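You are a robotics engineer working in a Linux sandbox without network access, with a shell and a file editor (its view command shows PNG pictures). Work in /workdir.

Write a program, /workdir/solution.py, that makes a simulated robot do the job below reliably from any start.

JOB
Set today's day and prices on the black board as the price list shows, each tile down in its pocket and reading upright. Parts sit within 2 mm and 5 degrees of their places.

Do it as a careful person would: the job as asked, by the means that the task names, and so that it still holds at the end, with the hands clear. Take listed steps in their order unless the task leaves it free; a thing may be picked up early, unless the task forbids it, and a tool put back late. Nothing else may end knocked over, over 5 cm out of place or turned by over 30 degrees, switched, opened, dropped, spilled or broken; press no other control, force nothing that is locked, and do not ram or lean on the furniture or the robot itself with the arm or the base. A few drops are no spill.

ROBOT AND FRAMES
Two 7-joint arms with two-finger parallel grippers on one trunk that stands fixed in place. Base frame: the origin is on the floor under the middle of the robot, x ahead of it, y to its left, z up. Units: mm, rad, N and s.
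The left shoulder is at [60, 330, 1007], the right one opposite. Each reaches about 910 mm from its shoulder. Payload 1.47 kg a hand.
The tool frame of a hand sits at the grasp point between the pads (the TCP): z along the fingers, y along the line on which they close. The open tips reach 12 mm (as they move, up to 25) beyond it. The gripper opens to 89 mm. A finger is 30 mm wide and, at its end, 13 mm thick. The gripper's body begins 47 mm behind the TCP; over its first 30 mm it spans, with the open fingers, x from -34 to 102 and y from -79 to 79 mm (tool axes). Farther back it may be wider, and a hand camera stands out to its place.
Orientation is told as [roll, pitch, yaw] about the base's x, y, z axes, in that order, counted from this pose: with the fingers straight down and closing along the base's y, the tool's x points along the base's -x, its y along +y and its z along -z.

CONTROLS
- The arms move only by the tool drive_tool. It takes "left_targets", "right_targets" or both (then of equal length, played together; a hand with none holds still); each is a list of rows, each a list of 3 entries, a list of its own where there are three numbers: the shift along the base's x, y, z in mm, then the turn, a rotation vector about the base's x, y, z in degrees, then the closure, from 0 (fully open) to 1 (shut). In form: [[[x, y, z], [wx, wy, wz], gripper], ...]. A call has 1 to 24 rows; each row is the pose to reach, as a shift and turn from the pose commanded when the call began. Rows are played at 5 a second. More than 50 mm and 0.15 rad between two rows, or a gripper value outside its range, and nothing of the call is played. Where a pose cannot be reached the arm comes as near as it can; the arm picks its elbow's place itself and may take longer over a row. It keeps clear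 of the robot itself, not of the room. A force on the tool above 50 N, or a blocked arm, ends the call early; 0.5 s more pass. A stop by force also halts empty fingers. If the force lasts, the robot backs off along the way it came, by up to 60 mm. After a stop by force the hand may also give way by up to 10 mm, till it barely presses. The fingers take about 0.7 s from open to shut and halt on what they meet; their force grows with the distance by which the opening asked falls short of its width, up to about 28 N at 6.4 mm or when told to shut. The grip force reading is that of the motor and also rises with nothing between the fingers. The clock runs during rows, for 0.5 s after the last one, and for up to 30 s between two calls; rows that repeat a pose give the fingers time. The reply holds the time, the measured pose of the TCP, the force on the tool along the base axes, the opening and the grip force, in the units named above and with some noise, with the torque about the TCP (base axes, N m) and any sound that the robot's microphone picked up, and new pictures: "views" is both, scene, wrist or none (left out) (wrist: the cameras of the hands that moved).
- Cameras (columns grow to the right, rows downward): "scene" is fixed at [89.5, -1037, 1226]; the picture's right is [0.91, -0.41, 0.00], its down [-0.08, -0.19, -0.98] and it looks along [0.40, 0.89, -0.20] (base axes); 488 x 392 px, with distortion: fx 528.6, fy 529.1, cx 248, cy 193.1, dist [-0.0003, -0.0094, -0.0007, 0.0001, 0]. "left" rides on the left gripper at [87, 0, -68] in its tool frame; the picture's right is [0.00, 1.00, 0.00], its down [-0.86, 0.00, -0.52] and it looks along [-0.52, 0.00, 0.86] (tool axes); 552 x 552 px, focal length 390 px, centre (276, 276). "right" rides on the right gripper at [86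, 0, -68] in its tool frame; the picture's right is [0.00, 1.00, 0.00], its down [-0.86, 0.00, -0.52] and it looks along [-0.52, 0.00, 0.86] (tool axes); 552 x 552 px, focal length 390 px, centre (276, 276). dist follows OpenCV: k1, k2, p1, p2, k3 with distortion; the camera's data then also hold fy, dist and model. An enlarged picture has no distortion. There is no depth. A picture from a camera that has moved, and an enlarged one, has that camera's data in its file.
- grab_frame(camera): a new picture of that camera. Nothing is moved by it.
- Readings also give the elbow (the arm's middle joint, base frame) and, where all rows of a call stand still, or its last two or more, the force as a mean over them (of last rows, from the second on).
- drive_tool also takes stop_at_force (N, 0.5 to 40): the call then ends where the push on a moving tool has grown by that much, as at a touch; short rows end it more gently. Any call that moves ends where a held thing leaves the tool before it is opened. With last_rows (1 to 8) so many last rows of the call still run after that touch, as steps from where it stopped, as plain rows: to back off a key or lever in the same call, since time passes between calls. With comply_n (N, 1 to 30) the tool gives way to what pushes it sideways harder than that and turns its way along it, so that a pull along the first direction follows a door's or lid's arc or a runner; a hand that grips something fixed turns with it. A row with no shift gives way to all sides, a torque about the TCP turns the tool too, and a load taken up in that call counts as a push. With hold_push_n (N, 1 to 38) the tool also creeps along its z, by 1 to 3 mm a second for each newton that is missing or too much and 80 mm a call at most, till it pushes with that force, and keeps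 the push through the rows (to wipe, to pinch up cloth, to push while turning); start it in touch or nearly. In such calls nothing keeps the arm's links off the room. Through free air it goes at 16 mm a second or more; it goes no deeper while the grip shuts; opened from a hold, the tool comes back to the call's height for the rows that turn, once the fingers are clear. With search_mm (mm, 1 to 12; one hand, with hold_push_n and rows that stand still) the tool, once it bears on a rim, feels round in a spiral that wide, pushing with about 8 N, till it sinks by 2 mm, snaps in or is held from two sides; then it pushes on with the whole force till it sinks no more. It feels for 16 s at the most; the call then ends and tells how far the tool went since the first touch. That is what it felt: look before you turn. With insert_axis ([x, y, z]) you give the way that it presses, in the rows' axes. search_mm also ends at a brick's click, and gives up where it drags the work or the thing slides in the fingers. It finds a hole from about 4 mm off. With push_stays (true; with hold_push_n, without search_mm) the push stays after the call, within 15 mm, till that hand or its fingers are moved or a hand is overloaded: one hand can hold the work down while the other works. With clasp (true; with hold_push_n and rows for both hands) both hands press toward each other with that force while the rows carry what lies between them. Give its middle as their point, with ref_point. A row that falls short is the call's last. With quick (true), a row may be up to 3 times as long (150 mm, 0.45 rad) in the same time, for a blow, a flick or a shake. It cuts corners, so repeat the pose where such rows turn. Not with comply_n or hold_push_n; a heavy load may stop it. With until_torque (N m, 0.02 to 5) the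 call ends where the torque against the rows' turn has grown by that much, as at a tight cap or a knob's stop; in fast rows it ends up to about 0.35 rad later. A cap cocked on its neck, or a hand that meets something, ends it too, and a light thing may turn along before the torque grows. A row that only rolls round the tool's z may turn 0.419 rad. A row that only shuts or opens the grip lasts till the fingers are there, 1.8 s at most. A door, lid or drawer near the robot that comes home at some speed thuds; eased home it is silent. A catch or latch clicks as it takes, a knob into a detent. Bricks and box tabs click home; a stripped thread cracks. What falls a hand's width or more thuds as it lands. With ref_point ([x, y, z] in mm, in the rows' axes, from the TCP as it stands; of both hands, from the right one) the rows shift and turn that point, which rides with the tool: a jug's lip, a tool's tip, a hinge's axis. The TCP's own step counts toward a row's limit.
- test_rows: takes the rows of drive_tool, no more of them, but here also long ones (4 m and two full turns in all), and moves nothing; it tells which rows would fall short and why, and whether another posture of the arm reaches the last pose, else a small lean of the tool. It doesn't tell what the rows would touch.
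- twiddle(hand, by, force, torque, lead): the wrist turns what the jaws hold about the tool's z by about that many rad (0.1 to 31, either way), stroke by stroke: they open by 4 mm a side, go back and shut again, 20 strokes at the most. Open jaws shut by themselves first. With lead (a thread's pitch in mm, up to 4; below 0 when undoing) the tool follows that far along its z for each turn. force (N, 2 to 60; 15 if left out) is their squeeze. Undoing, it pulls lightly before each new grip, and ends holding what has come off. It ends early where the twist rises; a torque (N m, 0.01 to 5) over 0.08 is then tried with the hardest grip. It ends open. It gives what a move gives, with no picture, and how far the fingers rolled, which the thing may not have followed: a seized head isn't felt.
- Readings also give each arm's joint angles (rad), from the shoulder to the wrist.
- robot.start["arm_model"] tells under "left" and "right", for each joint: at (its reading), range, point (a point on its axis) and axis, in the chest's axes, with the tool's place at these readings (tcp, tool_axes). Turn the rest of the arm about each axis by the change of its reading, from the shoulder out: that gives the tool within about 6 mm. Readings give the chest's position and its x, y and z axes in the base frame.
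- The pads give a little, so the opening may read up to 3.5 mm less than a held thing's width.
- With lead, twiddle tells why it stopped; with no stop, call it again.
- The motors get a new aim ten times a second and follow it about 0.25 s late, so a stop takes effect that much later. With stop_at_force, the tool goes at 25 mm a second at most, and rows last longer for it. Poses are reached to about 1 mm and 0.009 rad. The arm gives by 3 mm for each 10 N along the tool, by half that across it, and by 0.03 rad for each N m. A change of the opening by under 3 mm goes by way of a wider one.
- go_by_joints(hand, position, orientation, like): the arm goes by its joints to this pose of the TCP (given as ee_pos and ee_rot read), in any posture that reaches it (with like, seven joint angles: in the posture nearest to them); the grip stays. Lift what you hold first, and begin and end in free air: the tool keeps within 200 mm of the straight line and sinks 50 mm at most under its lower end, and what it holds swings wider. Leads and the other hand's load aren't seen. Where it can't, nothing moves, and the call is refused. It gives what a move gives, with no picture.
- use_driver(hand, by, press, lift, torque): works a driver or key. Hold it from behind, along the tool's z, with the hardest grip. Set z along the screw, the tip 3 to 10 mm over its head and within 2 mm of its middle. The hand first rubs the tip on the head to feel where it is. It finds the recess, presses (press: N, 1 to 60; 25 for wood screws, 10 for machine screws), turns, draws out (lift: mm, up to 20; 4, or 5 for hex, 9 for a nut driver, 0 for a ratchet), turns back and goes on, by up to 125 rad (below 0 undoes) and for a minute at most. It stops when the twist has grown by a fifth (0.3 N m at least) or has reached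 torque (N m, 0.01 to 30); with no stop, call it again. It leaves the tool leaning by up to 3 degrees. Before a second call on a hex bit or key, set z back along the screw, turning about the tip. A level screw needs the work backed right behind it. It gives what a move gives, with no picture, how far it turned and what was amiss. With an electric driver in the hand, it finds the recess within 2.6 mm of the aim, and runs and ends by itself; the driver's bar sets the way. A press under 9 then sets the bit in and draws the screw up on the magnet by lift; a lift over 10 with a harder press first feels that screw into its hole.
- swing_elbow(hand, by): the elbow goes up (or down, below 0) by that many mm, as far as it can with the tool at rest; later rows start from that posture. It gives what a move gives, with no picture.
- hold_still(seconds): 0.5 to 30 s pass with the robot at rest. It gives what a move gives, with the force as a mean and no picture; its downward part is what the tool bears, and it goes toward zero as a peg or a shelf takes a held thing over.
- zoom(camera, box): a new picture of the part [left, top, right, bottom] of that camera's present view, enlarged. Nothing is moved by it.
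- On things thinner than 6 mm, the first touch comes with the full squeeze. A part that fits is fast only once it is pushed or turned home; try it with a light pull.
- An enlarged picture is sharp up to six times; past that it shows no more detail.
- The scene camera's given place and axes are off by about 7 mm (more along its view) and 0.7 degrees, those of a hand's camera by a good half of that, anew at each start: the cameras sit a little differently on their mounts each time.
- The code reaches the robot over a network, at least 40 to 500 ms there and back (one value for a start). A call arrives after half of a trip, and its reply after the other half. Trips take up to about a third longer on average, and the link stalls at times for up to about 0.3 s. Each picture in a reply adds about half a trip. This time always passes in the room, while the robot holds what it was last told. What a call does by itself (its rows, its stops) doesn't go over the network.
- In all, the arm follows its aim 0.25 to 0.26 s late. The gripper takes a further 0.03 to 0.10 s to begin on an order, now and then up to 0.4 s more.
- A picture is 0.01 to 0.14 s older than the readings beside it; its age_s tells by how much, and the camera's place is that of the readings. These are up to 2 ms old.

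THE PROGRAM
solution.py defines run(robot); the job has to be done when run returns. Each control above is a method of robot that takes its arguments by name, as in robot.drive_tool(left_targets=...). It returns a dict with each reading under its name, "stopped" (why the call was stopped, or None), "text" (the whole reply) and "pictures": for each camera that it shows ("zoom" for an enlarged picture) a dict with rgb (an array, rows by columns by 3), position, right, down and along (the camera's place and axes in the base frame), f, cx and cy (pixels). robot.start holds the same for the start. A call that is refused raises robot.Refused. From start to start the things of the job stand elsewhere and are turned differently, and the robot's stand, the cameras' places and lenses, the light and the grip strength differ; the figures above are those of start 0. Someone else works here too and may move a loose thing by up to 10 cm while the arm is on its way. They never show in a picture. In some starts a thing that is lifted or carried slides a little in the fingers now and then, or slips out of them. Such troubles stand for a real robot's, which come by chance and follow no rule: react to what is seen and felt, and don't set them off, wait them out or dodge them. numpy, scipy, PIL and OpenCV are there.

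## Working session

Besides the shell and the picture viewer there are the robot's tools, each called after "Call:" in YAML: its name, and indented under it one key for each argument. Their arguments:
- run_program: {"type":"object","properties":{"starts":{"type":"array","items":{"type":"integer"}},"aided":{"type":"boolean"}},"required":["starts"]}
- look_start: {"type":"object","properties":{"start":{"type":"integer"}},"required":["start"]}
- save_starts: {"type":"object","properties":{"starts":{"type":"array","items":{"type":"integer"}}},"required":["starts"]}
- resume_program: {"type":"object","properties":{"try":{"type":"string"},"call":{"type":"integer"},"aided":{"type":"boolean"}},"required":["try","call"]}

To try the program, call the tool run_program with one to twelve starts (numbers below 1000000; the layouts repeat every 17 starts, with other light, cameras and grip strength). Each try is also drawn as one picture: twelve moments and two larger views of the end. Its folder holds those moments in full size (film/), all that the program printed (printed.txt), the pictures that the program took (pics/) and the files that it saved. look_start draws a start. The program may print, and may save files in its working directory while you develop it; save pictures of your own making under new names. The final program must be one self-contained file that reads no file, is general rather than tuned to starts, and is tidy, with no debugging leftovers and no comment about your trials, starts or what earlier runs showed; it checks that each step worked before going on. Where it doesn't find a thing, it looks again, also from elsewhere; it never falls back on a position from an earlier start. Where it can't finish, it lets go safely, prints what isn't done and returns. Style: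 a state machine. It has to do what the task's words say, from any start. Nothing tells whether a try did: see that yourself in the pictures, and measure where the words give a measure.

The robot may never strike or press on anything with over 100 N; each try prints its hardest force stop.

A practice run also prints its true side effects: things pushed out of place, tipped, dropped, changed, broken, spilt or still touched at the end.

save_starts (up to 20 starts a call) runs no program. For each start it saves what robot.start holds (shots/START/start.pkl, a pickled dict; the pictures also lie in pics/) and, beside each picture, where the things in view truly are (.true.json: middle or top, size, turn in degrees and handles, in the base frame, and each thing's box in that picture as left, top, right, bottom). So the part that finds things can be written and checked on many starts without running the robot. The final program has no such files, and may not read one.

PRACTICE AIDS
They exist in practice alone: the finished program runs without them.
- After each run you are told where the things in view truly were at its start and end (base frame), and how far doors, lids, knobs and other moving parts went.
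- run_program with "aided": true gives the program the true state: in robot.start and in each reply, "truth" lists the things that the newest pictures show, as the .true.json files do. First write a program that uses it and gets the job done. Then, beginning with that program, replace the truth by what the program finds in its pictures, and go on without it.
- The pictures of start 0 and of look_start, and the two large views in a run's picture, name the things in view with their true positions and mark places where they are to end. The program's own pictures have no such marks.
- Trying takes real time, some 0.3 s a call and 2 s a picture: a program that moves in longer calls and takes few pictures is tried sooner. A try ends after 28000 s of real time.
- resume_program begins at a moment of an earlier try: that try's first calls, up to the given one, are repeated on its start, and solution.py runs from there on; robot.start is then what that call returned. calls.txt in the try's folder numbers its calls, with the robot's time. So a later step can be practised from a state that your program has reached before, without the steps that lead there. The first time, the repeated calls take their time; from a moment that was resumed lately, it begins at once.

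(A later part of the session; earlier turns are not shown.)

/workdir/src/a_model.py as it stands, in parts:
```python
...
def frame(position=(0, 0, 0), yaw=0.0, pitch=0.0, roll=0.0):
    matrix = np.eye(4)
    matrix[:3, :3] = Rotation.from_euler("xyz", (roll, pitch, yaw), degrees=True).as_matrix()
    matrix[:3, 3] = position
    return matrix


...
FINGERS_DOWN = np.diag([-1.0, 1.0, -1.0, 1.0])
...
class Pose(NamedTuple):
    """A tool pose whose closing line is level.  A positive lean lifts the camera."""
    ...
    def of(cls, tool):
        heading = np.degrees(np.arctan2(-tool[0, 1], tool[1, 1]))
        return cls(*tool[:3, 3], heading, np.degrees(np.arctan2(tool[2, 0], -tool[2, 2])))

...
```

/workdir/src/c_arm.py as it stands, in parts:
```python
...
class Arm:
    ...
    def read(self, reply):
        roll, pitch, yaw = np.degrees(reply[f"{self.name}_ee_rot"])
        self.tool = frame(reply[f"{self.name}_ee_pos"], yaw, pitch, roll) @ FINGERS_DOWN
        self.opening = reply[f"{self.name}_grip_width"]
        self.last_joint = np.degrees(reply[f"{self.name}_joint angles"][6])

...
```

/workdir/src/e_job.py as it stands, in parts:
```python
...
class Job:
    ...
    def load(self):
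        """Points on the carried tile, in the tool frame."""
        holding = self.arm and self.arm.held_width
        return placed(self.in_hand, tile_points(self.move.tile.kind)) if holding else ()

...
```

```bash
cd /workdir; cat src/e_job.py src/z_dev.py dev/build.sh dev/offl.py dev/vis.py
```

```text
# ----------------------------------------------------------------------- the state machine

class State(Enum):
    FIND_BOARD = auto()
    READ_LIST = auto()
    CALIBRATE = auto()
    SURVEY = auto()
    PLAN = auto()
    APPROACH = auto()
    INSPECT = auto()
    GRASP = auto()
    CARRY = auto()
    INSERT = auto()
    SET_DOWN = auto()
    RELEASE = auto()
    RECOVER = auto()
    VERIFY = auto()
    FINISH = auto()
    DONE = auto()


class Job:
    """Each state is a method that does one step, checks it and returns the next state."""

    LIMITS = {State.PLAN: 90, State.SURVEY: 6, State.RECOVER: 20, State.VERIFY: 6,
              State.CARRY: 90, State.FIND_BOARD: 6, State.READ_LIST: 3, State.CALIBRATE: 3}

    def __init__(self, robot):
        self.robot = robot
        self.arms = [Arm(robot, name) for name in ("left", "right")]
        self.room = Room()
        self.planner = Planner(self.room, self.arms)
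        self.visits = Counter()
        self.arm = None         # the arm at work; the other one is parked
        self.move = None
        self.in_hand = None     # the carried tile's frame in the tool frame
        self.attempts = 0       # at the pocket, with the present grip
        self.verified = False

    def run(self):
        state = State.FIND_BOARD
        while state is not State.DONE:
            self.visits[state] += 1
            if self.visits[state] > self.LIMITS.get(state, np.inf):
                print(f"Giving up: {state.name} was tried too often.")
                state = State.FINISH
            dbg(self, state.name)  # DEV
            try:
                state = getattr(self, state.name.lower())()
            except Dropped:
                print("The tile slipped out of the fingers.")
                state = State.RECOVER
            except (Stuck, self.robot.Refused) as trouble:
                print(f"{state.name}: {trouble}")
                state = State.RECOVER if self.room.tiles else state

    # ---- moving and looking

    @property
    def load(self):
        """Points on the carried tile, in the tool frame."""
        holding = self.arm and self.arm.held_width
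        return placed(self.in_hand, tile_points(self.move.tile.kind)) if holding else ()

    def travel(self, goal):
        goals = self.room.route(self.arm, goal, self.load)
        if goals is None:
            raise Stuck(f"no clear way for the {self.arm.name} hand to {np.round(goal)}")
        self.arm.drive(*goals)

    def park(self, arm):
        x, y, z = arm.shoulder + (330, arm.side * 170, 70)
        goal = Pose(x, y, z, np.clip(arm.turn(arm.pose), 30, 330) + arm.bearing(x, y))
        arm.drive(*self.room.route(arm, goal) or [goal])

    def use(self, arm):
        """Make that arm the one at work."""
        if arm is not self.arm:
            self.park(next(other for other in self.arms if other is not arm))
            self.arm = arm

    def nearest_arm(self, point):
        return min(self.arms, key=lambda arm: np.linalg.norm(point - arm.shoulder))

    def look_at(self, point, turn, distance, leans=(0, 15, -15, 30, -30, 45, 60)):
        """A view of the point from that side, with the first lean that the arm can take."""
        arm = self.arm
        for away, lean in itertools.product((distance, 1.3 * distance), leans):
            pose = view_pose(point, turn + arm.bearing(*point[:2]), lean, away)
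            if arm.effort(pose) < 3 and self.room.is_free(arm, pose.raised(-15)):
                goals = self.room.route(arm, pose)
                if goals:
                    arm.set_opening(FULL_OPENING)
                    arm.drive(*goals, pose)
                    return [arm.look()]
        return []

    def turns(self, turns):
        """The wrist turns in the order that suits the working arm's present one."""
        return sorted(turns, reverse=bool(self.arm.turn(self.arm.pose) > 180))

    def look_around(self, point, distance):
        """Views of a place from several sides, one after the other."""
        self.use(self.nearest_arm(point))
        for turn in self.turns((40, 130, 200, 310)):
            yield from self.look_at(point, turn, distance, (15, 30, 0, 45, -15, 60, -30))

    def empty_outlines(self):
        pockets = [POCKETS[index] for index in range(len(POCKETS)) if not self.room.on_pocket(index)]
        return outline(pockets or POCKETS, OUTLINE_EXCESS)

    def hide_tiles(self, view):
        for tile in self.room.tiles:
            if self.room.over_board(tile.frame):
                view.hide(tile.frame, np.add(tile_box(tile.kind), (-1.5, 1.5)))

    # ---- getting to know the place

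    def board_views(self):
        if self.visits[State.FIND_BOARD] == 1:
            yield from (View(self.robot.start["pictures"][arm.name], arm) for arm in self.arms)
        for y in (60, -120, 240, -300, 420):
            self.use(self.nearest_arm((0, y, 0)))
            heading = self.arm.bearing(420, y) + self.arm.side * 25
            self.travel(Pose(420, y, self.arm.shoulder[2] + 150, heading))
            yield self.arm.look()

    def find_board(self):
        lines = outline(POCKETS, OUTLINE_EXCESS)
        for view in self.board_views():
            for higher in (0, -30, 30):
                rough = spot_board(view, USUAL_COUNTER + BOARD_THICKNESS + higher)
                board, share, count = fit_outline([view], rough, lines, LEVEL, (8, 5, 2.5))
                if share > 0.75 and count > 110:
                    self.room.board = board
                    return State.READ_LIST
        print("The board was not found.")
        return State.FINISH

    def read_list(self):
        room = self.room
        lines = outline(POCKETS, 0.8, LIST_SCALE)
        for aside, lean in ((0, -45), (70, -32), (-70, -52), (170, -45), (-170, -32)):
            point = room.board[:3, 3] + (190, aside, 75)
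            self.use(self.nearest_arm(point))
            turn = np.clip(-self.arm.bearing(*(point[:2] - (250, 0))) % 360, 30, 330)
            for view in self.look_at(point, turn, 350, (lean,)):
                sheet, share, count = fit_outline([view], spot_list(view, room.board), lines, FREE,
                                                  (8, 5, 2.5), ridge=False)
                if share < 0.75 or count < 150:
                    continue
                corners = view.pixels(placed(sheet, lines[0]))
                low, high = corners.min(0), corners.max(0)
                half = (high - low).max() / 2 + 14
                middle = np.clip((low + high) / 2, half, view.clear.shape[0] - half)
                close = self.arm.look([*(middle - half), *(middle + half)])
                sheet, share, _ = fit_outline([close], sheet, lines, FREE, (2.5, 1.5), ridge=False)
                cells = [(sheet @ frame((LIST_SCALE * x, LIST_SCALE * y, 0)), kind)
                         for x, y, kind in POCKETS]
                if share > 0.85 and all(close.shows(cell, kind.size) for cell, kind in cells):
                    room.sheet, room.wanted, self.list_view = sheet, [], close
                    for cell, kind in cells:
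                        face = Face.from_list(close, cell, kind)
                        room.wanted.append(next((known for known in room.wanted
                                                 if known.likeness(face) > 0.96), face))
                    return State.CALIBRATE
        print("The price list could not be read.")
        return State.FINISH

    def calibrate(self):
        """Find how the cameras really sit on the hands, from views of the board all round."""
        room, views = self.room, []
        pockets = placed(room.board, (45, -5))
        for arm in sorted(self.arms, key=lambda arm: arm is not self.arm):
            self.use(arm)
            for turn in self.turns((30, 105, 180, 255, 330)):
                leans = {30: (-20, -30, -10, -40), 180: (40, 50, 30, 60)}.get(
                    turn, (0, 10, -10, 20, -20, 30, -30, 45))
                views += self.look_at(pockets, turn, 200, leans)
        lines = outline(POCKETS, OUTLINE_EXCESS)
        sheet_from_camera = relative(self.list_view.camera, room.sheet)
        board, share, _ = fit_outline(views, room.board, lines, LEVEL, (14, 8, 4, 2, 1.5),
                                      calibrate=self.arms)
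        dbg(self, f"calibrated on {len(views)} share {share:.2f} {desc(board)} {[arm.mount.round(2) for arm in self.arms]}")  # DEV
        if share < 0.7 or {view.arm for view in views} != set(self.arms):
            for arm in self.arms:
                arm.mount = np.zeros(6)
            return State.FIND_BOARD
        room.board, room.sheet = board, self.list_view.camera @ sheet_from_camera
        return State.SURVEY

    def survey(self):
        """Look over the counter beside the board; each later survey looks from new places."""
        room, again = self.room, self.visits[State.SURVEY] - 1
        stations = [(20, 330, 30, 380), (130, 350, 180, 330), (-30, 340, 200, 370)]
        if again:
            stations = [(ahead, aside, (50 + 70 * again + 100 * (ahead > 0)) % 300 + 30, 300)
                        for aside in (60, 240, 420, 600) for ahead in (-90, 130)]
        views = []
        for arm in sorted(self.arms, key=lambda arm: arm is not self.arm):
            self.use(arm)
            for ahead, aside, turn, distance in stations:
                point = room.board[:3, 3] + (ahead, arm.side * aside, 0)
                leans = (30, 45, 55, 15, 0) if 90 < turn < 270 else (0, -15, -30, 15)
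                views += self.look_at(point, turn, distance, leans)
        room.absorb(views)
        dbg_tiles(self)  # DEV
        return State.PLAN

    # ---- moving a tile

    def carry_pose(self, pose, tile_frame):
        """The pose, raised so that the tile which it holds there is at carrying height."""
        underside = tile_frame[2, 3] - TILE_THICKNESS
        return pose.raised(max(self.room.board[2, 3] + CARRY_HEIGHT - underside, 12))

    def plan(self):
        if not self.room.open_pockets():
            return State.VERIFY
        while move := self.planner.next_move(self.arm):
            tile, grip = move.tile, move.grip
            self.use(grip.arm)
            pick, put = grip.pose(tile.frame), grip.pose(move.goal)
            lifted = self.carry_pose(pick, tile.frame)
            there = self.room.route(grip.arm, pick.raised(LOOK_HEIGHT))
            load = placed(relative(pick.tool, tile.frame), tile_points(tile.kind))
            across = self.room.route(grip.arm, self.carry_pose(put, move.goal), load, lifted)
            dbg(self, f"try {grip.arm.name} q{grip.quarter} lean {grip.lean} depth {grip.depth} slack {grip.slack} tile {desc(tile.frame)} -> pocket {move.pocket} {desc(move.goal)} routes {there and len(there)} {across and len(across)}")  # DEV
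            if there and across and grip.arm.can_follow(
                    grip.arm.path([*there, pick, lifted, *across, put])):
                self.move = move
                return State.APPROACH
            tile.failed.add(grip[:4])
        return State.SURVEY

    def hover_over_tile(self):
        tile, grip = self.move.tile, self.move.grip
        self.use(grip.arm)
        self.arm.set_opening(grip.width + grip.slack)
        self.travel(grip.pose(tile.frame).raised(LOOK_HEIGHT))

    def still_as_planned(self, before, face):
        tile, grip = self.move.tile, self.move.grip
        offset = relative(before, tile.frame)
        return (tile.face is face and np.hypot(*offset[:2, 3]) < 8 and abs(yaw_of(offset)) < 8
                and self.planner.cost(grip, tile.frame, tile) < np.inf)

    def approach(self):
        """Go over the tile and make sure that it is the right one and still lies there."""
        tile = self.move.tile
        before, face = tile.frame, tile.face
        self.hover_over_tile()
        if tile not in self.room.absorb([self.arm.look()]):
            return State.INSPECT
        dbg(self, f"close {desc(tile.frame)} misfit {tile.misfit:.3f} was {desc(before)}")  # DEV
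        return State.GRASP if self.still_as_planned(before, face) else State.PLAN

    def inspect(self):
        """The tile was not made out from above: look at its place from other sides."""
        tile, views = self.move.tile, []
        before, face = tile.frame, tile.face
        for view in self.look_around(before[:3, 3], 190):
            views.append(view)
            if tile in self.room.absorb([view]):
                if not self.still_as_planned(before, face):
                    return State.PLAN
                self.hover_over_tile()
                return State.GRASP
        if tile in self.room.tiles:
            self.room.tiles.remove(tile)
        self.room.absorb(views)
        return State.PLAN

    def grasp(self):
        arm, tile, grip = self.arm, self.move.tile, self.move.grip
        pose = grip.pose(tile.frame)
        arm.drive(pose.raised(LOOK_HEIGHT - 14))
        if arm.lower(pose, grip.depth + 3):
            print("The fingers met something on their way down.")
            dbg(self, f"touch {arm.pose.z - pose.z:.1f} above")  # DEV
            tile.failed.add((grip.quarter % 2, grip.depth))
            arm.rise(LOOK_HEIGHT)
            return State.PLAN
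        arm.work_fingers(0)
        if abs(arm.opening - grip.width) > 3.5:
            print(f"The fingers closed to {arm.opening} mm, not on the tile's sides.")
            arm.work_fingers(max(arm.opening, grip.width) + grip.slack)
            arm.rise(LOOK_HEIGHT)
            return State.INSPECT
        arm.held_width, self.attempts = grip.width, 0
        self.in_hand = relative(arm.tool, frame(tile.frame[:3, 3], yaw_of(tile.frame)))
        self.in_hand = between_pads(self.in_hand, grip)
        self.room.tiles.remove(tile)
        arm.drive(self.carry_pose(pose, tile.frame))
        return State.CARRY

    def pose_for(self, goal):
        """The pose that puts the carried tile at the goal."""
        return Pose.of(goal @ np.linalg.inv(self.in_hand))

    def measure_in_hand(self, view):
        """Find how the tile now sits between the pads.  Returns False if it cannot be seen."""
        face, into_tile = self.move.tile.face, self.in_hand[:3, :3]
        if face is None:
            return True
        freedoms = np.array([[*into_tile[0], 0, 0, 0], [*into_tile[2], 0, 0, 0],
                             [0, 0, 0, *into_tile[1]], [*into_tile[1], 0, 0, 0]])
        best = (1.0, None)
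        for slid in itertools.product((0, -7, 7), (0, 5), (0, -18, 18)):
            guess = view.tool @ nudged(self.in_hand, slid @ freedoms[:3])
            best = min(best, face.align(view, guess, freedoms, (8, 8, 15, 1), (2.5, 1.4, 0.6)),
                       key=lambda fit: fit[0])
            if best[0] < SAME_FACE:
                dbg(self, f"in hand misfit {best[0]:.3f} change {relative(view.tool, best[1])[:3, 3] - self.in_hand[:3, 3]} pitch {tilt_of(relative(self.in_hand, relative(view.tool, best[1]))):.1f}")  # DEV
                self.in_hand = between_pads(relative(view.tool, best[1]), self.move.grip)
                return True
        dbg(self, f"in hand NOT SEEN {best[0]:.3f}")  # DEV
        return False

    def follow_board(self, view):
        """Check that the board lies where it did, and take up any small shift."""
        self.hide_tiles(view)
        if self.arm.held_width:
            view.hide(view.tool @ self.in_hand, np.add(tile_box(self.move.tile.kind), (-1.5, 1.5)))
        board, share, count = fit_outline([view], self.room.board, self.empty_outlines(), SLIDING,
                                          (4, 1.5))
        dbg(self, f"board share {share:.2f} n {count} shift {relative(self.room.board, board)[:2, 3]} {yaw_of(relative(self.room.board, board)):.2f}")  # DEV
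        if share > 0.6 and count >= 25:
            self.room.move_board(board)
        return share > 0.4

    def carry(self):
        """Bring the tile over its goal, then measure both in one picture."""
        arm, move = self.arm, self.move
        self.travel(self.carry_pose(self.pose_for(move.goal), move.goal))
        view = arm.look()
        seen = self.measure_in_hand(view)
        if move.pocket is None:
            return State.SET_DOWN
        self.follow_board(view)
        return State.INSERT

    def underside(self):
        """The height of the carried tile's underside above the board."""
        return (self.arm.tool @ self.in_hand)[2, 3] - TILE_THICKNESS - self.room.board[2, 3]

    def insert(self):
        arm = self.arm
        seat = self.room.seat(self.move.pocket)
        pose = self.pose_for(seat)
        self.attempts += 1
        arm.drive(pose.raised(POCKET_DEPTH + 14))
        touched = arm.lower(pose.raised(-2), POCKET_DEPTH + 5)
        dbg(self, f"lowered touched {touched} underside {self.underside():.1f} off {arm.tool[:2, 3] - pose[:2]}")  # DEV
        if touched and -4.5 < self.underside() < 3:
            arm.feel_in(3)
            dbg(self, f"searched underside {self.underside():.1f} off {arm.tool[:2, 3] - pose[:2]}")  # DEV
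        if self.underside() < -4.5:
            return State.RELEASE
        arm.drive(self.carry_pose(pose, seat))
        return State.CARRY if self.attempts < 3 else State.RECOVER

    def set_down(self):
        arm, pose = self.arm, self.pose_for(self.move.goal)
        arm.drive(pose.raised(14))
        touched = arm.lower(pose.raised(-4), 8)
        dbg(self, f"set down touched {touched} underside {self.underside():.1f}")  # DEV
        return State.RELEASE

    def release(self):
        """Open, withdraw and see how the tile lies."""
        arm, move, tile = self.arm, self.move, self.move.tile
        tile.frame, tile.failed = arm.tool @ self.in_hand, set()
        self.room.tiles.append(tile)
        arm.work_fingers(move.grip.width + (10 if move.pocket is None else SEAT_SLACK))
        arm.rise(LOOK_HEIGHT)
        seen = tile in self.room.absorb([arm.look()])
        dbg(self, f"released seen {seen} {desc(relative(move.goal, tile.frame))} misfit {tile.misfit:.3f}")  # DEV
        return State.PLAN

    def recover(self):
        """After a slip or a blocked move: get clear and see what lies below."""
        arm = self.arm
        if arm.held_width:
            spots = [spot for spot in self.planner.spots(self.move.tile)
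                     if arm.effort(self.pose_for(spot)) < np.inf]
            spot = min(spots, key=lambda spot: abs(arm.turn(self.pose_for(spot)) - arm.turn(arm.pose)))
            self.move = self.move._replace(goal=spot, pocket=None)
            return State.CARRY
        below = np.array([*arm.tool[:2, 3], self.room.counter + TILE_THICKNESS])
        arm.rise(max(self.room.board[2, 3] + 90 - arm.pose.z, 10))
        self.room.absorb(list(itertools.islice(self.look_around(below, 240), 3)))
        dbg_tiles(self)  # DEV
        return State.PLAN

    def verify(self):
        """See every tile in its pocket, in new pictures."""
        room, views, confirmed = self.room, [], set()
        for view in self.look_around(placed(room.board, (45, 0)), 215):
            views.append(view)
            shown = room.absorb([view])
            confirmed |= {pocket for pocket in range(len(POCKETS)) for tile in shown
                          if room.sits_in(tile, pocket)}
            dbg(self, "verify " + " | ".join(f"{p} {desc(relative(room.seat(p), t.frame))}" for p in range(10) for t in room.on_pocket(p) if t in shown))  # DEV
            if len(confirmed) == len(POCKETS):
                self.verified = True
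                return State.FINISH
        room.absorb(views)
        return State.PLAN

    def finish(self):
        for arm in self.arms:
            self.park(arm)
        if self.verified:
            print("The day and all prices are set.")
        else:
            print("Not done:", self.room.wanted and self.room.open_pockets())
        return State.DONE


def run(robot):
    Job(robot).run()


def desc(m):
    return f"({m[0,3]:.1f} {m[1,3]:.1f} {m[2,3]:.1f} y{yaw_of(m):.1f} t{tilt_of(m):.1f})"
def dbg(job, text):
    import time
    print(f"[{CLOCK[0]} t{CLOCK[1]:.0f} cpu{time.process_time():.0f}] {text}")
def dbg_tiles(job):
    for t in job.room.tiles:
        dbg(job, f"   tile {job.room.wanted.index(t.face) if t.face else None} {desc(t.frame)} misfit {t.misfit:.3f} grain {t.grain:.2f}")
    for t in job.room.trays:
        dbg(job, f"   tray {desc(t)}")
CLOCK = [0, 0.0]
class Tap:
    def __init__(s, robot):
        s.r, s.start, s.Refused, s.log = robot, robot.start, robot.Refused, [("start", {}, robot.start)]
    def __getattr__(s, name):
        def call(**kw):
            rep = getattr(s.r, name)(**kw)
            CLOCK[0] += 1; CLOCK[1] = rep.get("time", CLOCK[1])
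            s.log.append((name, kw, rep))
            odd = [l for l in rep["text"].split("\n") if any(w in l for w in ("stopped", "short", "sound", "thud", "click", "heard")) and "changed by as much" not in l and "sank and bears" not in l]
            if odd: print("      !", CLOCK[0], name, odd)
            return rep
        return call
_run = run
def run(robot):
    import pickle
    np.set_printoptions(suppress=True, precision=2, linewidth=200)
    tap = Tap(robot)
    try:
        _run(tap)
    finally:
        for _, _, rep in tap.log:
            for p in rep.get("pictures", {}).values():
                p["rgb"] = cv2.imencode(".png", np.asarray(p["rgb"]))[1]
        pickle.dump(tap.log, open("log.pkl", "wb"))
#!/bin/bash
cd /workdir/src
if [ "$1" = final ]; then cat a_model.py b_vision.py c_arm.py d_room.py e_job.py | grep -v '# DEV' > ../solution.py
else cat a_model.py b_vision.py c_arm.py d_room.py e_job.py z_dev.py > ../solution.py; fi
python3 -c "import runpy; runpy.run_path('/workdir/solution.py')" && wc -l ../solution.py
import sys,json,glob,pickle,time
import numpy as np, cv2
exec(open('/workdir/src/a_model.py').read()); exec(open('/workdir/src/b_vision.py').read())
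from vis import load,save
class FA:
    def __init__(s): s.mount=np.zeros(6); s.opening=88.7; s.tool=np.eye(4)
CAM=np.eye(4); CAM[:3,:3]=np.column_stack([[0,1,0],[-.855,0,-.5186],[-.5186,0,.855]]); CAM[:3,3]=[87,0,-68]
def mkview(p,arm,opening=88.7):
    c=np.eye(4); c[:3,:3]=np.column_stack([p['right'],p['down'],p['along']]); c[:3,3]=p['position']
    arm.tool=c@np.linalg.inv(CAM); arm.opening=opening
    return View(p,arm)
def desc(m): return f"{m[0,3]:.1f} {m[1,3]:.1f} {m[2,3]:.1f} yaw {yaw_of(m):.1f} tilt {tilt_of(m):.1f}"
np.set_printoptions(suppress=True,linewidth=200,precision=2)
import numpy as np, cv2, json, pickle
def load(run,name):
    d=json.load(open(f'{run}/pics/{name}.json')); d={k:(np.array(v) if isinstance(v,list) else v) for k,v in d.items()}
    d['rgb']=cv2.imread(f'{run}/pics/{name}.png')[:,:,::-1].copy(); return d
def proj(p,P):
    d=np.asarray(P,float)-p['position']; z=d@p['along']
    return np.stack([p['cx']+p['f']*(d@p['right'])/z,p['cy']+p['f']*(d@p['down'])/z],-1)
def rect(p,org,ex,ey,w,h,res,off=-0.5):
    u=(np.arange(int(w*res))+.5)/res-w/2; v=h/2-(np.arange(int(h*res))+.5)/res
    P=np.array(org,float)+u[None,:,None]*np.array(ex)+v[:,None,None]*np.array(ey)
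    q=(proj(p,P)+off).astype(np.float32)
    return cv2.remap(p['rgb'],q[...,0],q[...,1],cv2.INTER_CUBIC)
def ax(yaw):
    a=np.radians(yaw); return np.array([np.cos(a),np.sin(a),0]),np.array([-np.sin(a),np.cos(a),0])
def save(n,im): cv2.imwrite(n,im[:,:,::-1] if im.ndim==3 else im)
```

```bash
cd /workdir/dev; cat > jl.py <<'EOF'
import pickle,sys,numpy as np
exec(open('/workdir/src/a_model.py').read())
np.set_printoptions(suppress=True,precision=2,linewidth=200)
log=pickle.load(open(sys.argv[1]+'/log.pkl','rb'))
st=log[0][2]
print(st['arm_model']['left'])
print(st['arm_model']['right'])
hand=sys.argv[2]
for i,(n,kw,r) in enumerate(log):
    if n=='drive_tool' and hand+'_targets' in kw:
        ro,pi,ya=np.degrees(r[hand+'_ee_rot'])
        p=Pose.of(frame(r[hand+'_ee_pos'],ya,pi,ro)@FINGERS_DOWN)
        print(i,np.round(p).astype(int),np.array(r[hand+'_joint angles']),np.round(r[hand+'_elbow']), 'SHORT' if 'short' in r['text'] and 'out of reach' in r['text'] else '')
EOF
python3 jl.py ../runs/007_start0 left | awk 'NR<=2 || NR%2==0' | cut -c1-900 | head -130
```

```text
{'at': [0.85556, -0.32655, -0.21101, 1.85494, -0.0672, 1.60623, -2.48849], 'range': [[-3.05433, 3.05433], [-2.02458, 2.05949], [-3.05433, 3.05433], [-0.05236, 3.15905], [-3.05433, 3.05433], [-1.65806, 3.10669], [-3.05433, 3.05433]], 'point': [[60.0, 330.0, 0.0], [60.0, 330.0, 0.0], [-1.6, 400.9, 277.5], [38.6, 371.4, 294.0], [311.4, 169.3, 383.4], [311.4, 169.3, 383.4], [371.8, 123.1, 286.4]], 'axis': [[0.0, 0.0, -1.0], [0.7549, 0.6558, 0.0], [0.2103, -0.2421, -0.9472], [0.6082, 0.791, -0.0672], [-0.7937, 0.6073, -0.0355], [0.6076, 0.7942, 0.0], [0.0, 0.0, 1.0]], 'slides': [False, False, False, False, False, False, False], 'tcp': [371.8, 123.1, 136.6], 'tool_axes': [[-1.0, 0.0, 0.0], [0.0, 1.0, 0.0],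 [0.0, 0.0, -1.0]]}
{'at': [0.98646, -0.46356, -0.33755, 2.008, -0.14853, 1.57429, -2.45987], 'range': [[-3.05433, 3.05433], [-2.02458, 2.05949], [-3.05433, 3.05433], [-0.05236, 3.15905], [-3.05433, 3.05433], [-1.65806, 3.10669], [-3.05433, 3.05433]], 'point': [[60.0, -330.0, 0.0], [60.0, -330.0, 0.0], [-12.3, -439.3, 262.1], [26.7, -411.9, 284.2], [299.6, -205.2, 362.1], [299.6, -205.2, 362.1], [358.6, -157.3, 265.1]], 'axis': [[0.0, 0.0, 1.0], [-0.8341, 0.5517, 0.0], [-0.2467, -0.373, 0.8945], [-0.6236, 0.7676, 0.1481], [0.7765, 0.6301, 0.0035], [-0.6301, 0.7765, 0.0], [0.0, 0.0, -1.0]], 'slides': [False, False, False, False, False, False, False], 'tcp': [358.6, -157.3, 115.3], 'tool_axes': [[-1.0, 0.0, 0.0], [0.0, 1.0, 0.0], [0.0, 0.0, -1.0]]}
5 [ 637  116 1082   19  -32] [ 0.61  0.17 -0.14  1.68 -0.46  0.95 -2.14] [ 147.  278. 1288.] 
11 [584  64 952   6 -20] [ 0.53  0.22 -0.01  1.91 -0.29  0.75 -2.33] [ 160.  272. 1282.] 
15 [588  91 951 156  40] [ 0.74  0.09 -0.3   2.32  0.16  0.04 -0.13] [ 124.  290. 1298.] 
19 [626  82 964 -54   0] [ 0.95  0.65 -0.8   1.33  0.47  1.35  2.35] [ 213.  186. 1217.] 
40 [ 484  437 1096 -160    0] [ 1.33 -0.61 -1.16  1.78 -0.55  1.62  0.56] [  73.  487. 1257.] 
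42 [ 581  371 1116   41    0] [ 2.12 -0.93 -1.27  1.32 -0.98  1.96 -1.93] [ 220.  497. 1194.] 
45 [ 742  458 1088 -170   30] [ 2.09 -0.83 -1.7   1.36 -1.06  1.15  0.5 ] [ 214.  497. 1200.] 
50 [474 322 914 164   0] [ 1.58 -0.87 -1.33  2.26 -0.88  1.3   0.41] [ 114.  548. 1206.] 
54 [480 326 920 164   0] [ 1.6  -0.87 -1.33  2.23 -0.88  1.32  0.41] [ 117.  541. 1208.] 
56 [479 325 870 164   0] [ 1.64 -0.88 -1.46  2.3  -0.97  1.2   0.44] [ 126.  550. 1197.] 
58 [478 326 918 164   0] [ 1.59 -0.86 -1.33  2.24 -0.87  1.3   0.4 ] [ 118.  546. 1209.] 
61 [675 117 907 -87   0] [ 2.94 -0.89 -2.22  1.19 -0.68  1.37  2.28] [ 309.  336. 1169.] 
63 [675 116 884 -87   0] [ 2.93 -0.91 -2.23  1.24 -0.71  1.32  2.3 ] [ 313.  342. 1162.] 
67 [ 548  415  926 -119    0] [ 1.74 -0.5  -1.74  1.98 -0.56  1.13  1.29] [ 136.  469. 1259.] 
71 [ 547  414  925 -119    0] [ 1.73 -0.49 -1.74  1.99 -0.55  1.12  1.29] [ 135.  464. 1261.] 
73 [ 547  414  875 -119    0] [ 1.82 -0.55 -1.86  2.05 -0.63  1.01  1.34] [ 152.  480. 1248.] 
75 [ 547  414  917 -119    0] [ 1.75 -0.5  -1.76  2.   -0.56  1.1   1.3 ] [ 135.  467. 1261.] 
78 [623  21 909 -88   0] [ 3.06 -0.88 -2.16  1.25 -0.71  1.36  2.46] [ 309.  306. 1170.] 
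80 [623  21 885 -87   0] [ 3.05 -0.9  -2.17  1.29 -0.73  1.31  2.48] [ 312.  313. 1164.] 
85 [ 653  610  916 -140    0] [ 2.12 -1.01 -2.    1.12 -0.88  1.48  0.65] [ 236.  526. 1144.] 
88 [ 651  607  872 -140    0] [ 2.08 -1.04 -2.02  1.23 -0.92  1.39  0.68] [ 231.  537. 1134.] 
90 [ 651  605  917 -140    0] [ 2.1  -1.   -1.99  1.16 -0.88  1.48  0.66] [ 233.  529. 1146.] 
93 [566  64 907  93   0] [ 2.65 -1.03 -1.67  1.63 -1.03  1.46 -0.44] [ 308.  406. 1154.] 
95 [566  67 884  93   1] [ 2.63 -1.05 -1.7   1.68 -1.06  1.4  -0.43] [ 310.  411. 1148.] 
97 [567  66 935  93   1] [ 2.64 -0.99 -1.64  1.59 -0.99  1.49 -0.47] [ 305.  400. 1164.] 
106 [651 480 956  54  15] [ 2.29 -1.19 -1.62  0.91 -1.    1.9  -2.06] [ 279.  503. 1113.] 
109 [ 644  470  915 -174   15] [ 1.82 -0.9  -1.74  1.8  -1.05  1.06  0.49] [ 168.  543. 1182.] 
111 [ 643  470  878 -174   15] [ 1.84 -0.93 -1.8   1.83 -1.11  1.    0.52] [ 176.  547. 1172.] 
113 [ 734   40  919 -178   15] [ 3.06 -1.22 -1.76  0.96 -1.38  1.45  0.9 ] [ 341.  301. 1099.] 
116 [ 736   39  886 -177   15] [ 3.05 -1.26 -1.78  0.99 -1.4   1.41  0.92] [ 347.  306. 1082.] 
118 [ 735   41  929 -177   15] [ 3.07 -1.28 -1.62  0.92 -1.51  1.54  0.89] [ 344.  300. 1086.] SHORT
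159 [463 -68 947 101   8] [ 2.85 -1.32 -1.32  1.71 -1.3   1.63  0.09] [ 343.  363. 1087.] 
161 [ 473 -138  939   89    9] [ 3.06 -1.11 -1.62  1.48 -1.07  1.41 -0.2 ] [ 328.  299. 1132.] SHORT
171 [ 483 -202  923   80   10] [ 0.95  0.7  -0.15  1.21  0.26  1.14 -0.99] [ 199.  144. 1197.] 
174 [ 482 -200  876   80   10] [ 0.98  0.73 -0.17  1.3   0.29  1.03 -1.04] [ 196.  144. 1191.] 
176 [ 481 -201  916   79   10] [ 0.97  0.7  -0.17  1.22  0.27  1.14 -1.02] [ 198.  145. 1199.] 
179 [650 217 912 122  11] [ 0.54  0.44 -0.46  1.7   0.41  0.96 -1.1 ] [ 214.  266. 1253.] 
181 [650 218 894 123  10] [ 0.53  0.46 -0.45  1.72  0.42  0.93 -1.11] [ 221.  267. 1248.] 
185 [651 217 943 123  10] [ 0.53  0.41 -0.46  1.65  0.37  1.04 -1.06] [ 210.  267. 1258.] 
188 [650 217 892 123  10] [ 0.55  0.47 -0.47  1.72  0.42  0.92 -1.1 ] [ 222.  260. 1247.] 
190 [651 217 920 123  10] [ 0.54  0.44 -0.47  1.68  0.4   0.99 -1.08] [ 213.  262. 1252.] 
193 [680  26 908  93  10] [ 0.56  0.81 -0.27  1.07  0.37  1.23 -1.26] [ 278.  212. 1172.] 
195 [680  26 886  93  10] [ 0.56  0.82 -0.27  1.11  0.38  1.18 -1.27] [ 279.  212. 1167.] 
199 [812 363 921 170  50] [ 0.2   0.67 -0.26  1.55  1.38  0.24 -1.36] [ 280.  295. 1204.] 
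202 [812 365 874 170  50] [ 0.17  0.75 -0.22  1.51  1.57  0.22 -1.56] [ 297.  302. 1187.] 
204 [811 364 921 170  50] [ 0.21  0.67 -0.28  1.55  1.4   0.25 -1.37] [ 280.  298. 1202.] 
207 [566 216 910  48  50] [-0.01  0.72 -0.07  1.3   0.61  1.8  -2.46] [ 294.  337. 1194.] 
209 [566 217 893  48  50] [-0.01  0.73 -0.06  1.33  0.61  1.76 -2.48] [ 295.  333. 1191.] 
213 [ 561  212  941 -161    8] [ 0.29  0.09 -0.03  2.04 -0.1   0.9   0.64] [ 139.  310. 1295.] 
216 [565 200 969 -64  15] [ 0.45  0.33 -0.14  1.6  -0.14  1.4   2.38] [ 192.  277. 1268.] 
219 [ 561  210  927 -133    0] [ 0.28  0.19 -0.04  1.93  0.01  1.03  1.05] [ 162.  302. 1286.] 
221 [ 561  210  892 -133    0] [ 0.28  0.23 -0.04  1.98  0.01  0.93  1.05] [ 176.  301. 1282.] 
223 [ 619  115  918 -177    0] [ 0.29  0.47  0.09  1.54 -0.05  1.12  0.44] [ 233.  269. 1244.] 
226 [ 620  114  890 -177    0] [ 0.29  0.5   0.09  1.58 -0.05  1.05  0.45] [ 239.  270. 1239.] 
228 [ 618  115  941 -177    0] [ 0.29  0.46  0.09  1.51 -0.04  1.18  0.44] [ 228.  275. 1247.] 
233 [704 134 963 -68   0] [ 0.41  0.82 -0.24  0.87  0.17  1.47  2.19] [ 294.  241. 1169.] 
237 [704 136 962 112  15] [-0.01  0.63  0.34  1.27  0.01  1.11 -0.92] [ 270.  311. 1217.] 
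243 [564  65 934  92   0] [ 0.17  0.38  0.38  1.67 -0.16  1.12 -0.94] [ 210.  285. 1262.] 
246 [565  66 884  93   0] [ 0.17  0.44  0.36  1.74 -0.18  1.   -0.93] [ 221.  282. 1253.] 
248 [566  65 917  93   0] [ 0.17  0.41  0.37  1.69 -0.16  1.08 -0.94] [ 215.  284. 1256.] 
251 [561 210 908  93   0] [-0.05  0.22  0.3   1.96 -0.08  0.98 -1.24] [ 173.  320. 1282.] 
253 [562 211 892  93   0] [-0.05  0.24  0.3   1.98 -0.09  0.93 -1.23] [ 180.  322. 1281.] 
256 [ 532  200 1056  133   30] [-0.12 -0.27  0.25  2.21  0.54  0.84 -0.99] [  30.  315. 1303.] 
260 [ 525  370 1058  153   30] [-0.12 -0.35 -0.07  2.29  0.41  0.81 -0.89] [   7.  325. 1302.] 
264 [ 520  538 1058  172   30] [-0.46 -0.21 -0.07  2.17  0.41  0.8  -0.89] [  50.  330. 1302.] 
268 [ 390  501 1077  176    0] [-0.52 -0.36  0.03  2.09  0.01  1.41 -0.56] [  16.  303. 1298.] 
285 [561 208 926 -89   0] [-0.28  0.22  0.56  1.93 -0.13  1.03  1.93] [ 172.  332. 1285.] 
287 [561 208 891 -89   0] [-0.31  0.28  0.59  1.97 -0.19  0.95  1.96] [ 184.  340. 1278.] 
289 [565  66 918 -87   0] [-0.02  0.44  0.59  1.69 -0.27  1.1   2.28] [ 227.  303. 1253.] 
292 [566  66 890 -87   0] [-0.03  0.48  0.61  1.72 -0.31  1.04  2.3 ] [ 235.  306. 1246.] 
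294 [566  63 884 -87   0] [-0.02  0.49  0.59  1.73 -0.31  1.02  2.31] [ 234.  302. 1245.] 
299 [ 624   22  934 -178    0] [ 0.02  0.78  0.78  1.22 -0.52  1.35  0.8 ] [ 291.  288. 1191.] 
302 [ 622   20  884 -178    0] [ 0.    0.81  0.77  1.32 -0.57  1.23  0.85] [ 297.  292. 1182.] 
304 [ 622   20  917 -177    0] [ 0.02  0.78  0.77  1.25 -0.54  1.32  0.83] [ 292.  288. 1190.] 
307 [ 624   22  908 -177    0] [ 0.01  0.79  0.77  1.28 -0.55  1.28  0.83] [ 294.  291. 1187.] 
309 [ 622   20  884 -177    0] [ 0.    0.81  0.77  1.32 -0.56  1.23  0.86] [ 299.  295. 1184.] 
311 [ 623   20  934 -177    0] [ 0.02  0.76  0.78  1.23 -0.53  1.33  0.83] [ 290.  287. 1191.] 
346 [ 523  161 1056 -157   30] [-0.79 -0.55  1.1   2.16  0.19  0.84  0.64] [  -1.  204. 1265.] 
350 [ 529  332 1057 -137   30] [-1.03 -0.61  0.99  2.23  0.22  0.85  0.61] [  25.  185. 1264.] 
354 [ 540  504 1058 -117   30] [-1.55 -0.47  1.16  2.1   0.11  0.84  0.69] [ 107.  212. 1274.] 
358 [ 548  681 1057 -102   30] [-2.52 -1.12  1.34  1.7   0.98  1.21  0.21] [ 299.  223. 1147.] 
361 [ 574  702 1041  -71   10] [-3.06 -1.04  1.58  1.02  0.98  1.72  0.86] [ 316.  362. 1154.] SHORT
363 [ 573  699 1041  -69   10] [-3.06 -1.04  1.57  1.03  0.97  1.73  0.9 ] [ 317.  362. 1155.] SHORT
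365 [ 573  696 1042  -67    9] [-3.06 -1.04  1.57  1.03  0.98  1.74  0.95] [ 315.  360. 1154.] SHORT
367 [ 571  694 1042  -64    9] [-3.06 -1.    1.65  1.02  0.9   1.72  1.02] [ 310.  365. 1166.] SHORT
369 [ 571  692 1042  -62    9] [-3.06 -1.    1.64  1.02  0.91  1.73  1.06] [ 309.  363. 1164.] SHORT
371 [ 572  689 1041  -57   10] [-3.06 -1.01  1.63  1.    0.91  1.74  1.14] [ 314.  364. 1157.] SHORT
373 [ 573  686 1041  -54   10] [-3.06 -1.02  1.62  0.98  0.9   1.76  1.21] [ 316.  363. 1156.] SHORT
375 [ 574  683 1042  -52   11] [-3.05 -1.02  1.62  0.99  0.9   1.76  1.25] [ 312.  358. 1158.] SHORT
377 [ 574  680 1043  -50   11] [-3.06 -1.    1.66  0.97  0.85  1.76  1.3 ] [ 314.  360. 1161.] SHORT
379 [ 575  678 1042  -47   12] [-3.07 -1.05  1.58  0.94  0.93  1.81  1.33] [ 317.  367. 1153.] SHORT
381 [ 574  676 1039  -45   12] [-3.05 -1.05  1.58  0.96  0.92  1.8   1.37] [ 319.  360. 1151.] SHORT
383 [ 573  674 1039  -43   12] [-3.05 -1.03  1.62  0.95  0.88  1.8   1.42] [ 318.  359. 1156.] SHORT
385 [ 573  671 1039  -41   12] [-3.06 -1.04  1.62  0.94  0.88  1.81  1.45] [ 316.  360. 1154.] SHORT
387 [ 574  669 1039  -40   13] [-3.07 -1.02  1.66  0.93  0.84  1.81  1.49] [ 316.  363. 1155.] SHORT
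389 [ 572  667 1037  -38   13] [-3.06 -1.03  1.65  0.94  0.84  1.82  1.53] [ 316.  361. 1154.] SHORT
391 [ 573  664 1037  -36   13] [-3.06 -1.03  1.65  0.93  0.84  1.83  1.57] [ 318.  361. 1154.] SHORT
393 [ 572  662 1035  -34   14] [-3.06 -1.04  1.64  0.93  0.84  1.84  1.6 ] [ 317.  359. 1154.] SHORT
395 [ 572  659 1032  -32   14] [-3.06 -1.04  1.64  0.92  0.85  1.84  1.64] [ 316.  361. 1152.] SHORT
397 [ 390  500 1077  -36    0] [-2.02 -0.97  0.93  2.02  0.73  1.77  1.33] [ 197.  146. 1197.] 
```

```bash
cd /workdir/dev; python3 jl.py ../runs/007_start0 left | awk '$1>=157 && $1<=172 || $1>=3 && $1<=45 || $1 >= 395' | cut -c1-200; python3 jl.py ../runs/007_start0 right | tail -n +3 | awk 'NR%2==0' | cut -c1-200; sed -n 158,172p ../runs/007_start0/calls.txt | cut -c1-200
```

```text
{'at': [0.85556, -0.32655, -0.21101, 1.85494, -0.0672, 1.60623, -2.48849], 'range': [[-3.05433, 3.05433], [-2.02458, 2.05949], [-3.05433, 3.05433], [-0.05236, 3.15905], [-3.05433, 3.05433], [-1.65806,
{'at': [0.98646, -0.46356, -0.33755, 2.008, -0.14853, 1.57429, -2.45987], 'range': [[-3.05433, 3.05433], [-2.02458, 2.05949], [-3.05433, 3.05433], [-0.05236, 3.15905], [-3.05433, 3.05433], [-1.65806, 
5 [ 637  116 1082   19  -32] [ 0.61  0.17 -0.14  1.68 -0.46  0.95 -2.14] [ 147.  278. 1288.] 
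8 [ 592    4 1004   10  -52] [ 0.81  0.2  -0.11  1.95 -1.16  0.7  -1.44] [ 137.  255. 1285.] 
11 [584  64 952   6 -20] [ 0.53  0.22 -0.01  1.91 -0.29  0.75 -2.33] [ 160.  272. 1282.] 
13 [633  52 965  81   0] [ 0.55  0.61 -0.15  1.21  0.09  1.33 -1.33] [ 242.  227. 1221.] 
15 [588  91 951 156  40] [ 0.74  0.09 -0.3   2.32  0.16  0.04 -0.13] [ 124.  290. 1298.] 
17 [ 647   82  965 -129    0] [ 0.75  0.66 -0.55  1.21  0.33  1.35  1.11] [ 233.  202. 1209.] 
19 [626  82 964 -54   0] [ 0.95  0.65 -0.8   1.33  0.47  1.35  2.35] [ 213.  186. 1217.] 
21 [ 390  499 1078   -3    0] [ 0.44 -0.52 -0.7   2.08 -0.33  1.48  2.92] [ -24.  408. 1284.] 
40 [ 484  437 1096 -160    0] [ 1.33 -0.61 -1.16  1.78 -0.55  1.62  0.56] [  73.  487. 1257.] 
41 [ 580  373 1116   43    0] [ 2.11 -0.93 -1.28  1.32 -0.97  1.96 -1.89] [ 218.  502. 1194.] 
42 [ 581  371 1116   41    0] [ 2.12 -0.93 -1.27  1.32 -0.98  1.96 -1.93] [ 220.  497. 1194.] 
44 [ 740  456 1088 -172   30] [ 2.08 -0.84 -1.69  1.35 -1.05  1.16  0.45] [ 215.  499. 1195.] 
45 [ 742  458 1088 -170   30] [ 2.09 -0.83 -1.7   1.36 -1.06  1.15  0.5 ] [ 214.  497. 1200.] 
159 [463 -68 947 101   8] [ 2.85 -1.32 -1.32  1.71 -1.3   1.63  0.09] [ 343.  363. 1087.] 
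160 [ 471 -140  932   89    9] [ 3.07 -1.18 -1.56  1.48 -1.16  1.46 -0.17] [ 332.  300. 1117.] SHORT
161 [ 473 -138  939   89    9] [ 3.06 -1.11 -1.62  1.48 -1.07  1.41 -0.2 ] [ 328.  299. 1132.] SHORT
162 [ 389  500 1078  165    0] [ 1.28 -1.2  -0.88  1.99 -0.89  1.98  0.14] [  25.  592. 1147.] 
171 [ 483 -202  923   80   10] [ 0.95  0.7  -0.15  1.21  0.26  1.14 -0.99] [ 199.  144. 1197.] 
395 [ 572  659 1032  -32   14] [-3.06 -1.04  1.64  0.92  0.85  1.84  1.64] [ 316.  361. 1152.] SHORT
396 [ 572  658 1028  -30   14] [-3.05 -1.05  1.64  0.93  0.85  1.85  1.67] [ 320.  362. 1150.] SHORT
397 [ 390  500 1077  -36    0] [-2.02 -0.97  0.93  2.02  0.73  1.77  1.33] [ 197.  146. 1197.] 
22 [602  66 960   4 -10] [ 0.95  0.64 -0.43  1.26  0.18  1.14 -2.66] [ 202. -166. 1213.] 
26 [ 593   39  952 -145   40] [ 1.35  0.39 -0.73  1.99  0.86  0.22 -0.65] [ 130. -194. 1263.] 
30 [614  22 952  64 -20] [ 1.33  0.8  -1.19  1.52  1.08  1.19  1.98] [ 160. -122. 1198.] 
34 [ 742 -242 1088 -173   30] [ 0.81  0.48 -0.9   1.43  0.52  0.9  -0.29] [ 206. -238. 1251.] 
37 [ 588 -243 1127 -150   30] [ 1.07 -0.28 -0.87  1.96 -0.04  0.87 -0.34] [  74. -388. 1300.] 
125 [ 629 -105  925  115    0] [ 0.76  0.57 -0.51  1.45  0.29  1.19  1.35] [ 220. -214. 1230.] 
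128 [ 629 -101  878  114    0] [ 0.76  0.62 -0.49  1.51  0.31  1.09  1.35] [ 226. -206. 1218.] 
130 [ 630 -101  918  114    0] [ 0.75  0.58 -0.5   1.45  0.29  1.18  1.36] [ 223. -212. 1228.] 
133 [ 567   19  908 -177    0] [ 0.81  0.56 -0.27  1.47  0.15  1.13  0.46] [ 208. -195. 1226.] 
135 [ 567   17  886 -177    0] [ 0.8   0.58 -0.26  1.49  0.15  1.09  0.46] [ 212. -194. 1224.] 
137 [ 567   18  937 -177    0] [ 0.79  0.53 -0.26  1.42  0.14  1.2   0.47] [ 204. -204. 1234.] 
142 [ 700 -169  952   55    0] [ 0.58  0.8  -0.61  1.03  0.43  1.42  2.24] [ 278. -224. 1179.] 
145 [ 707 -159  914  110   15] [ 0.68  0.84 -0.58  1.11  0.17  1.27  1.44] [ 271. -198. 1170.] 
147 [ 708 -158  880  110   15] [ 0.68  0.86 -0.57  1.17  0.18  1.19  1.45] [ 273. -197. 1163.] 
149 [ 675   71  921 -177   15] [ 0.75  0.86 -0.24  0.99  0.05  1.07  0.54] [ 257. -167. 1160.] 
152 [ 674   70  893 -177   15] [ 0.75  0.87 -0.24  1.06  0.05  1.    0.54] [ 255. -163. 1158.] 
154 [ 674   70  888 -177   15] [ 0.74  0.87 -0.23  1.07  0.06  0.99  0.54] [ 257. -167. 1156.] 
157 [ 389 -500 1078  123    0] [ 0.33 -0.48 -0.62  2.08 -0.27  1.46  0.79] [ -20. -388. 1287.] 
165 [ 472 -140 1001  155   15] [ 0.46 -0.18  0.06  2.19 -0.24  1.    1.08] [  57. -327. 1306.] 
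169 [ 389 -500 1077  173    0] [ 0.2  -0.44 -0.53  2.08 -0.22  1.45 -0.13] [ -17. -376. 1293.] 
271 [ 521 -120 1057  172   30] [ 0.38 -0.21  0.14  2.16 -0.4   0.8   0.88] [  51. -328. 1303.] 
275 [ 749 -386 1042 -108   45] [-0.11  0.88 -0.55  0.8   1.19  1.69 -1.72] [ 309. -387. 1159.] 
279 [ 714 -583 1024 -122   55] [ 2.09 -1.12 -2.03  0.82  0.01  1.38 -1.44] [ 236. -548. 1110.] 
315 [ 698 -292  929  -82   30] [ 0.24  0.84 -0.67  1.1   0.95  1.62 -2.1 ] [ 306. -300. 1171.] 
318 [ 698 -294  880  -83   30] [ 0.26  0.87 -0.64  1.19  0.96  1.52 -2.16] [ 312. -299. 1160.] 
320 [ 698 -294  921  -83   30] [ 0.25  0.84 -0.68  1.12  0.96  1.6  -2.12] [ 309. -300. 1172.] 
323 [621  66 911 -87  30] [ 0.91  0.74 -0.63  1.38  1.02  1.13 -1.62] [ 225. -169. 1196.] 
325 [622  64 889 -87  30] [ 0.89  0.76 -0.6   1.39  1.03  1.1  -1.66] [ 229. -167. 1193.] 
327 [621  64 938 -87  30] [ 0.89  0.7  -0.61  1.34  0.96  1.17 -1.58] [ 222. -176. 1203.] 
331 [625  86 988 -12 -30] [ 1.28  0.72 -0.79  1.33  0.09  0.92 -2.27] [ 157. -129. 1202.] 
335 [ 671  -78 1024  -24  -15] [ 1.    0.67 -0.86  1.22  0.33  1.25 -2.48] [ 208. -177. 1215.] 
339 [ 684 -234 1024  -38  -15] [ 2.62 -0.68 -2.    1.35 -0.85  1.4  -1.87] [ 258. -388. 1222.] 
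343 [ 705 -394 1023  -52  -15] [ 2.43 -0.72 -2.04  1.26 -0.88  1.42 -1.9 ] [ 253. -434. 1212.] 
398 [ 390 -500 1077  -74    0] [ 0.79 -0.71 -0.88  2.05 -0.53  1.59 -1.82] [ -29. -476. 1252.] 
158 392.0 s test_rows
159 397.5 s drive_tool
160 398.9 s drive_tool
161 399.9 s drive_tool
162 404.7 s drive_tool
163 408.4 s drive_tool
164 408.5 s grab_frame
165 412.6 s drive_tool
166 412.7 s grab_frame
167 416.2 s drive_tool
168 416.4 s grab_frame
169 423.4 s drive_tool
170 423.6 s test_rows
171 429.9 s drive_tool
172 430.0 s grab_frame
```

```bash
cd /workdir/dev; ls ../runs/007_start0/pics | grep png | tr '\n' ' '; cat mont.py; python3 mont.py m.png 4 400 ../runs/007_start0/pics/{050,051,052,053,059,060,061,062}_left.png 2>&1 | tail -1
```

```text
000_left.png 000_right.png 000_scene.png 004_left.png 005_zoom.png 008_left.png 009_zoom.png 011_left.png 012_zoom.png 015_left.png 018_left.png 020_left.png 023_left.png 025_left.png 029_right.png 032_right.png 035_right.png 037_right.png 040_right.png 043_right.png 047_right.png 049_right.png 057_left.png 061_left.png 063_left.png 067_left.png 070_left.png 079_left.png 085_left.png 088_left.png 091_left.png 099_left.png 105_left.png 110_left.png 117_left.png 125_left.png 133_left.png 135_left.png 143_left.png 149_left.png 157_right.png 164_right.png 170_right.png 174_right.png 176_right.png 184_right.png 190_right.png 199_right.png 202_right.png 204_right.png 208_left.png 215_left.png 220_left.png 223_left.png 230_left.png 235_left.png 239_left.png 245_left.png 250_left.png 255_left.png 257_left.png 264_left.png 270_left.png 273_left.png 276_left.png 278_left.png 280_left.png 282_left.png 287_left.png 293_left.png 299_left.png 301_left.png 303_left.png 305_left.png 307_left.png 309_left.png 311_left.png 315_right.png 317_right.png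 319_right.png 321_right.png 323_right.png 325_right.png 330_left.png 336_left.png 342_left.png 347_left.png 353_left.png 359_left.png 363_right.png 370_right.png 376_right.png 379_right.png 381_right.png 383_right.png 385_right.png 387_right.png 389_right.png 391_right.png 393_right.png 396_left.png 399_left.png 401_left.png 403_left.png 405_left.png 407_left.png 409_left.png import sys,cv2,numpy as np
out,cols,size=sys.argv[1],int(sys.argv[2]),int(sys.argv[3]); ims=[]
for f in sys.argv[4:]:
    im=cv2.imread(f); h,w=im.shape[:2]; s=size/max(h,w); im=cv2.resize(im,None,fx=s,fy=s,interpolation=cv2.INTER_AREA)
    c=np.zeros((size,size,3),np.uint8); c[:im.shape[0],:im.shape[1]]=im[:size,:size]; cv2.putText(c,f.split('/')[-1][:-4],(4,16),0,.5,(0,255,255),1); ims.append(c)
while len(ims)%cols: ims.append(ims[0]*0)
cv2.imwrite(out,np.vstack([np.hstack(ims[i:i+cols]) for i in range(0,len(ims),cols)]))
AttributeError: 'NoneType' object has no attribute 'shape'
```

```bash
cd /workdir/dev; python3 mont.py m.png 4 460 ../runs/007_start0/pics/{057,061,063,070,079,085,088,091,099,105,110,117}_left.png
```

```text
(no output)
```

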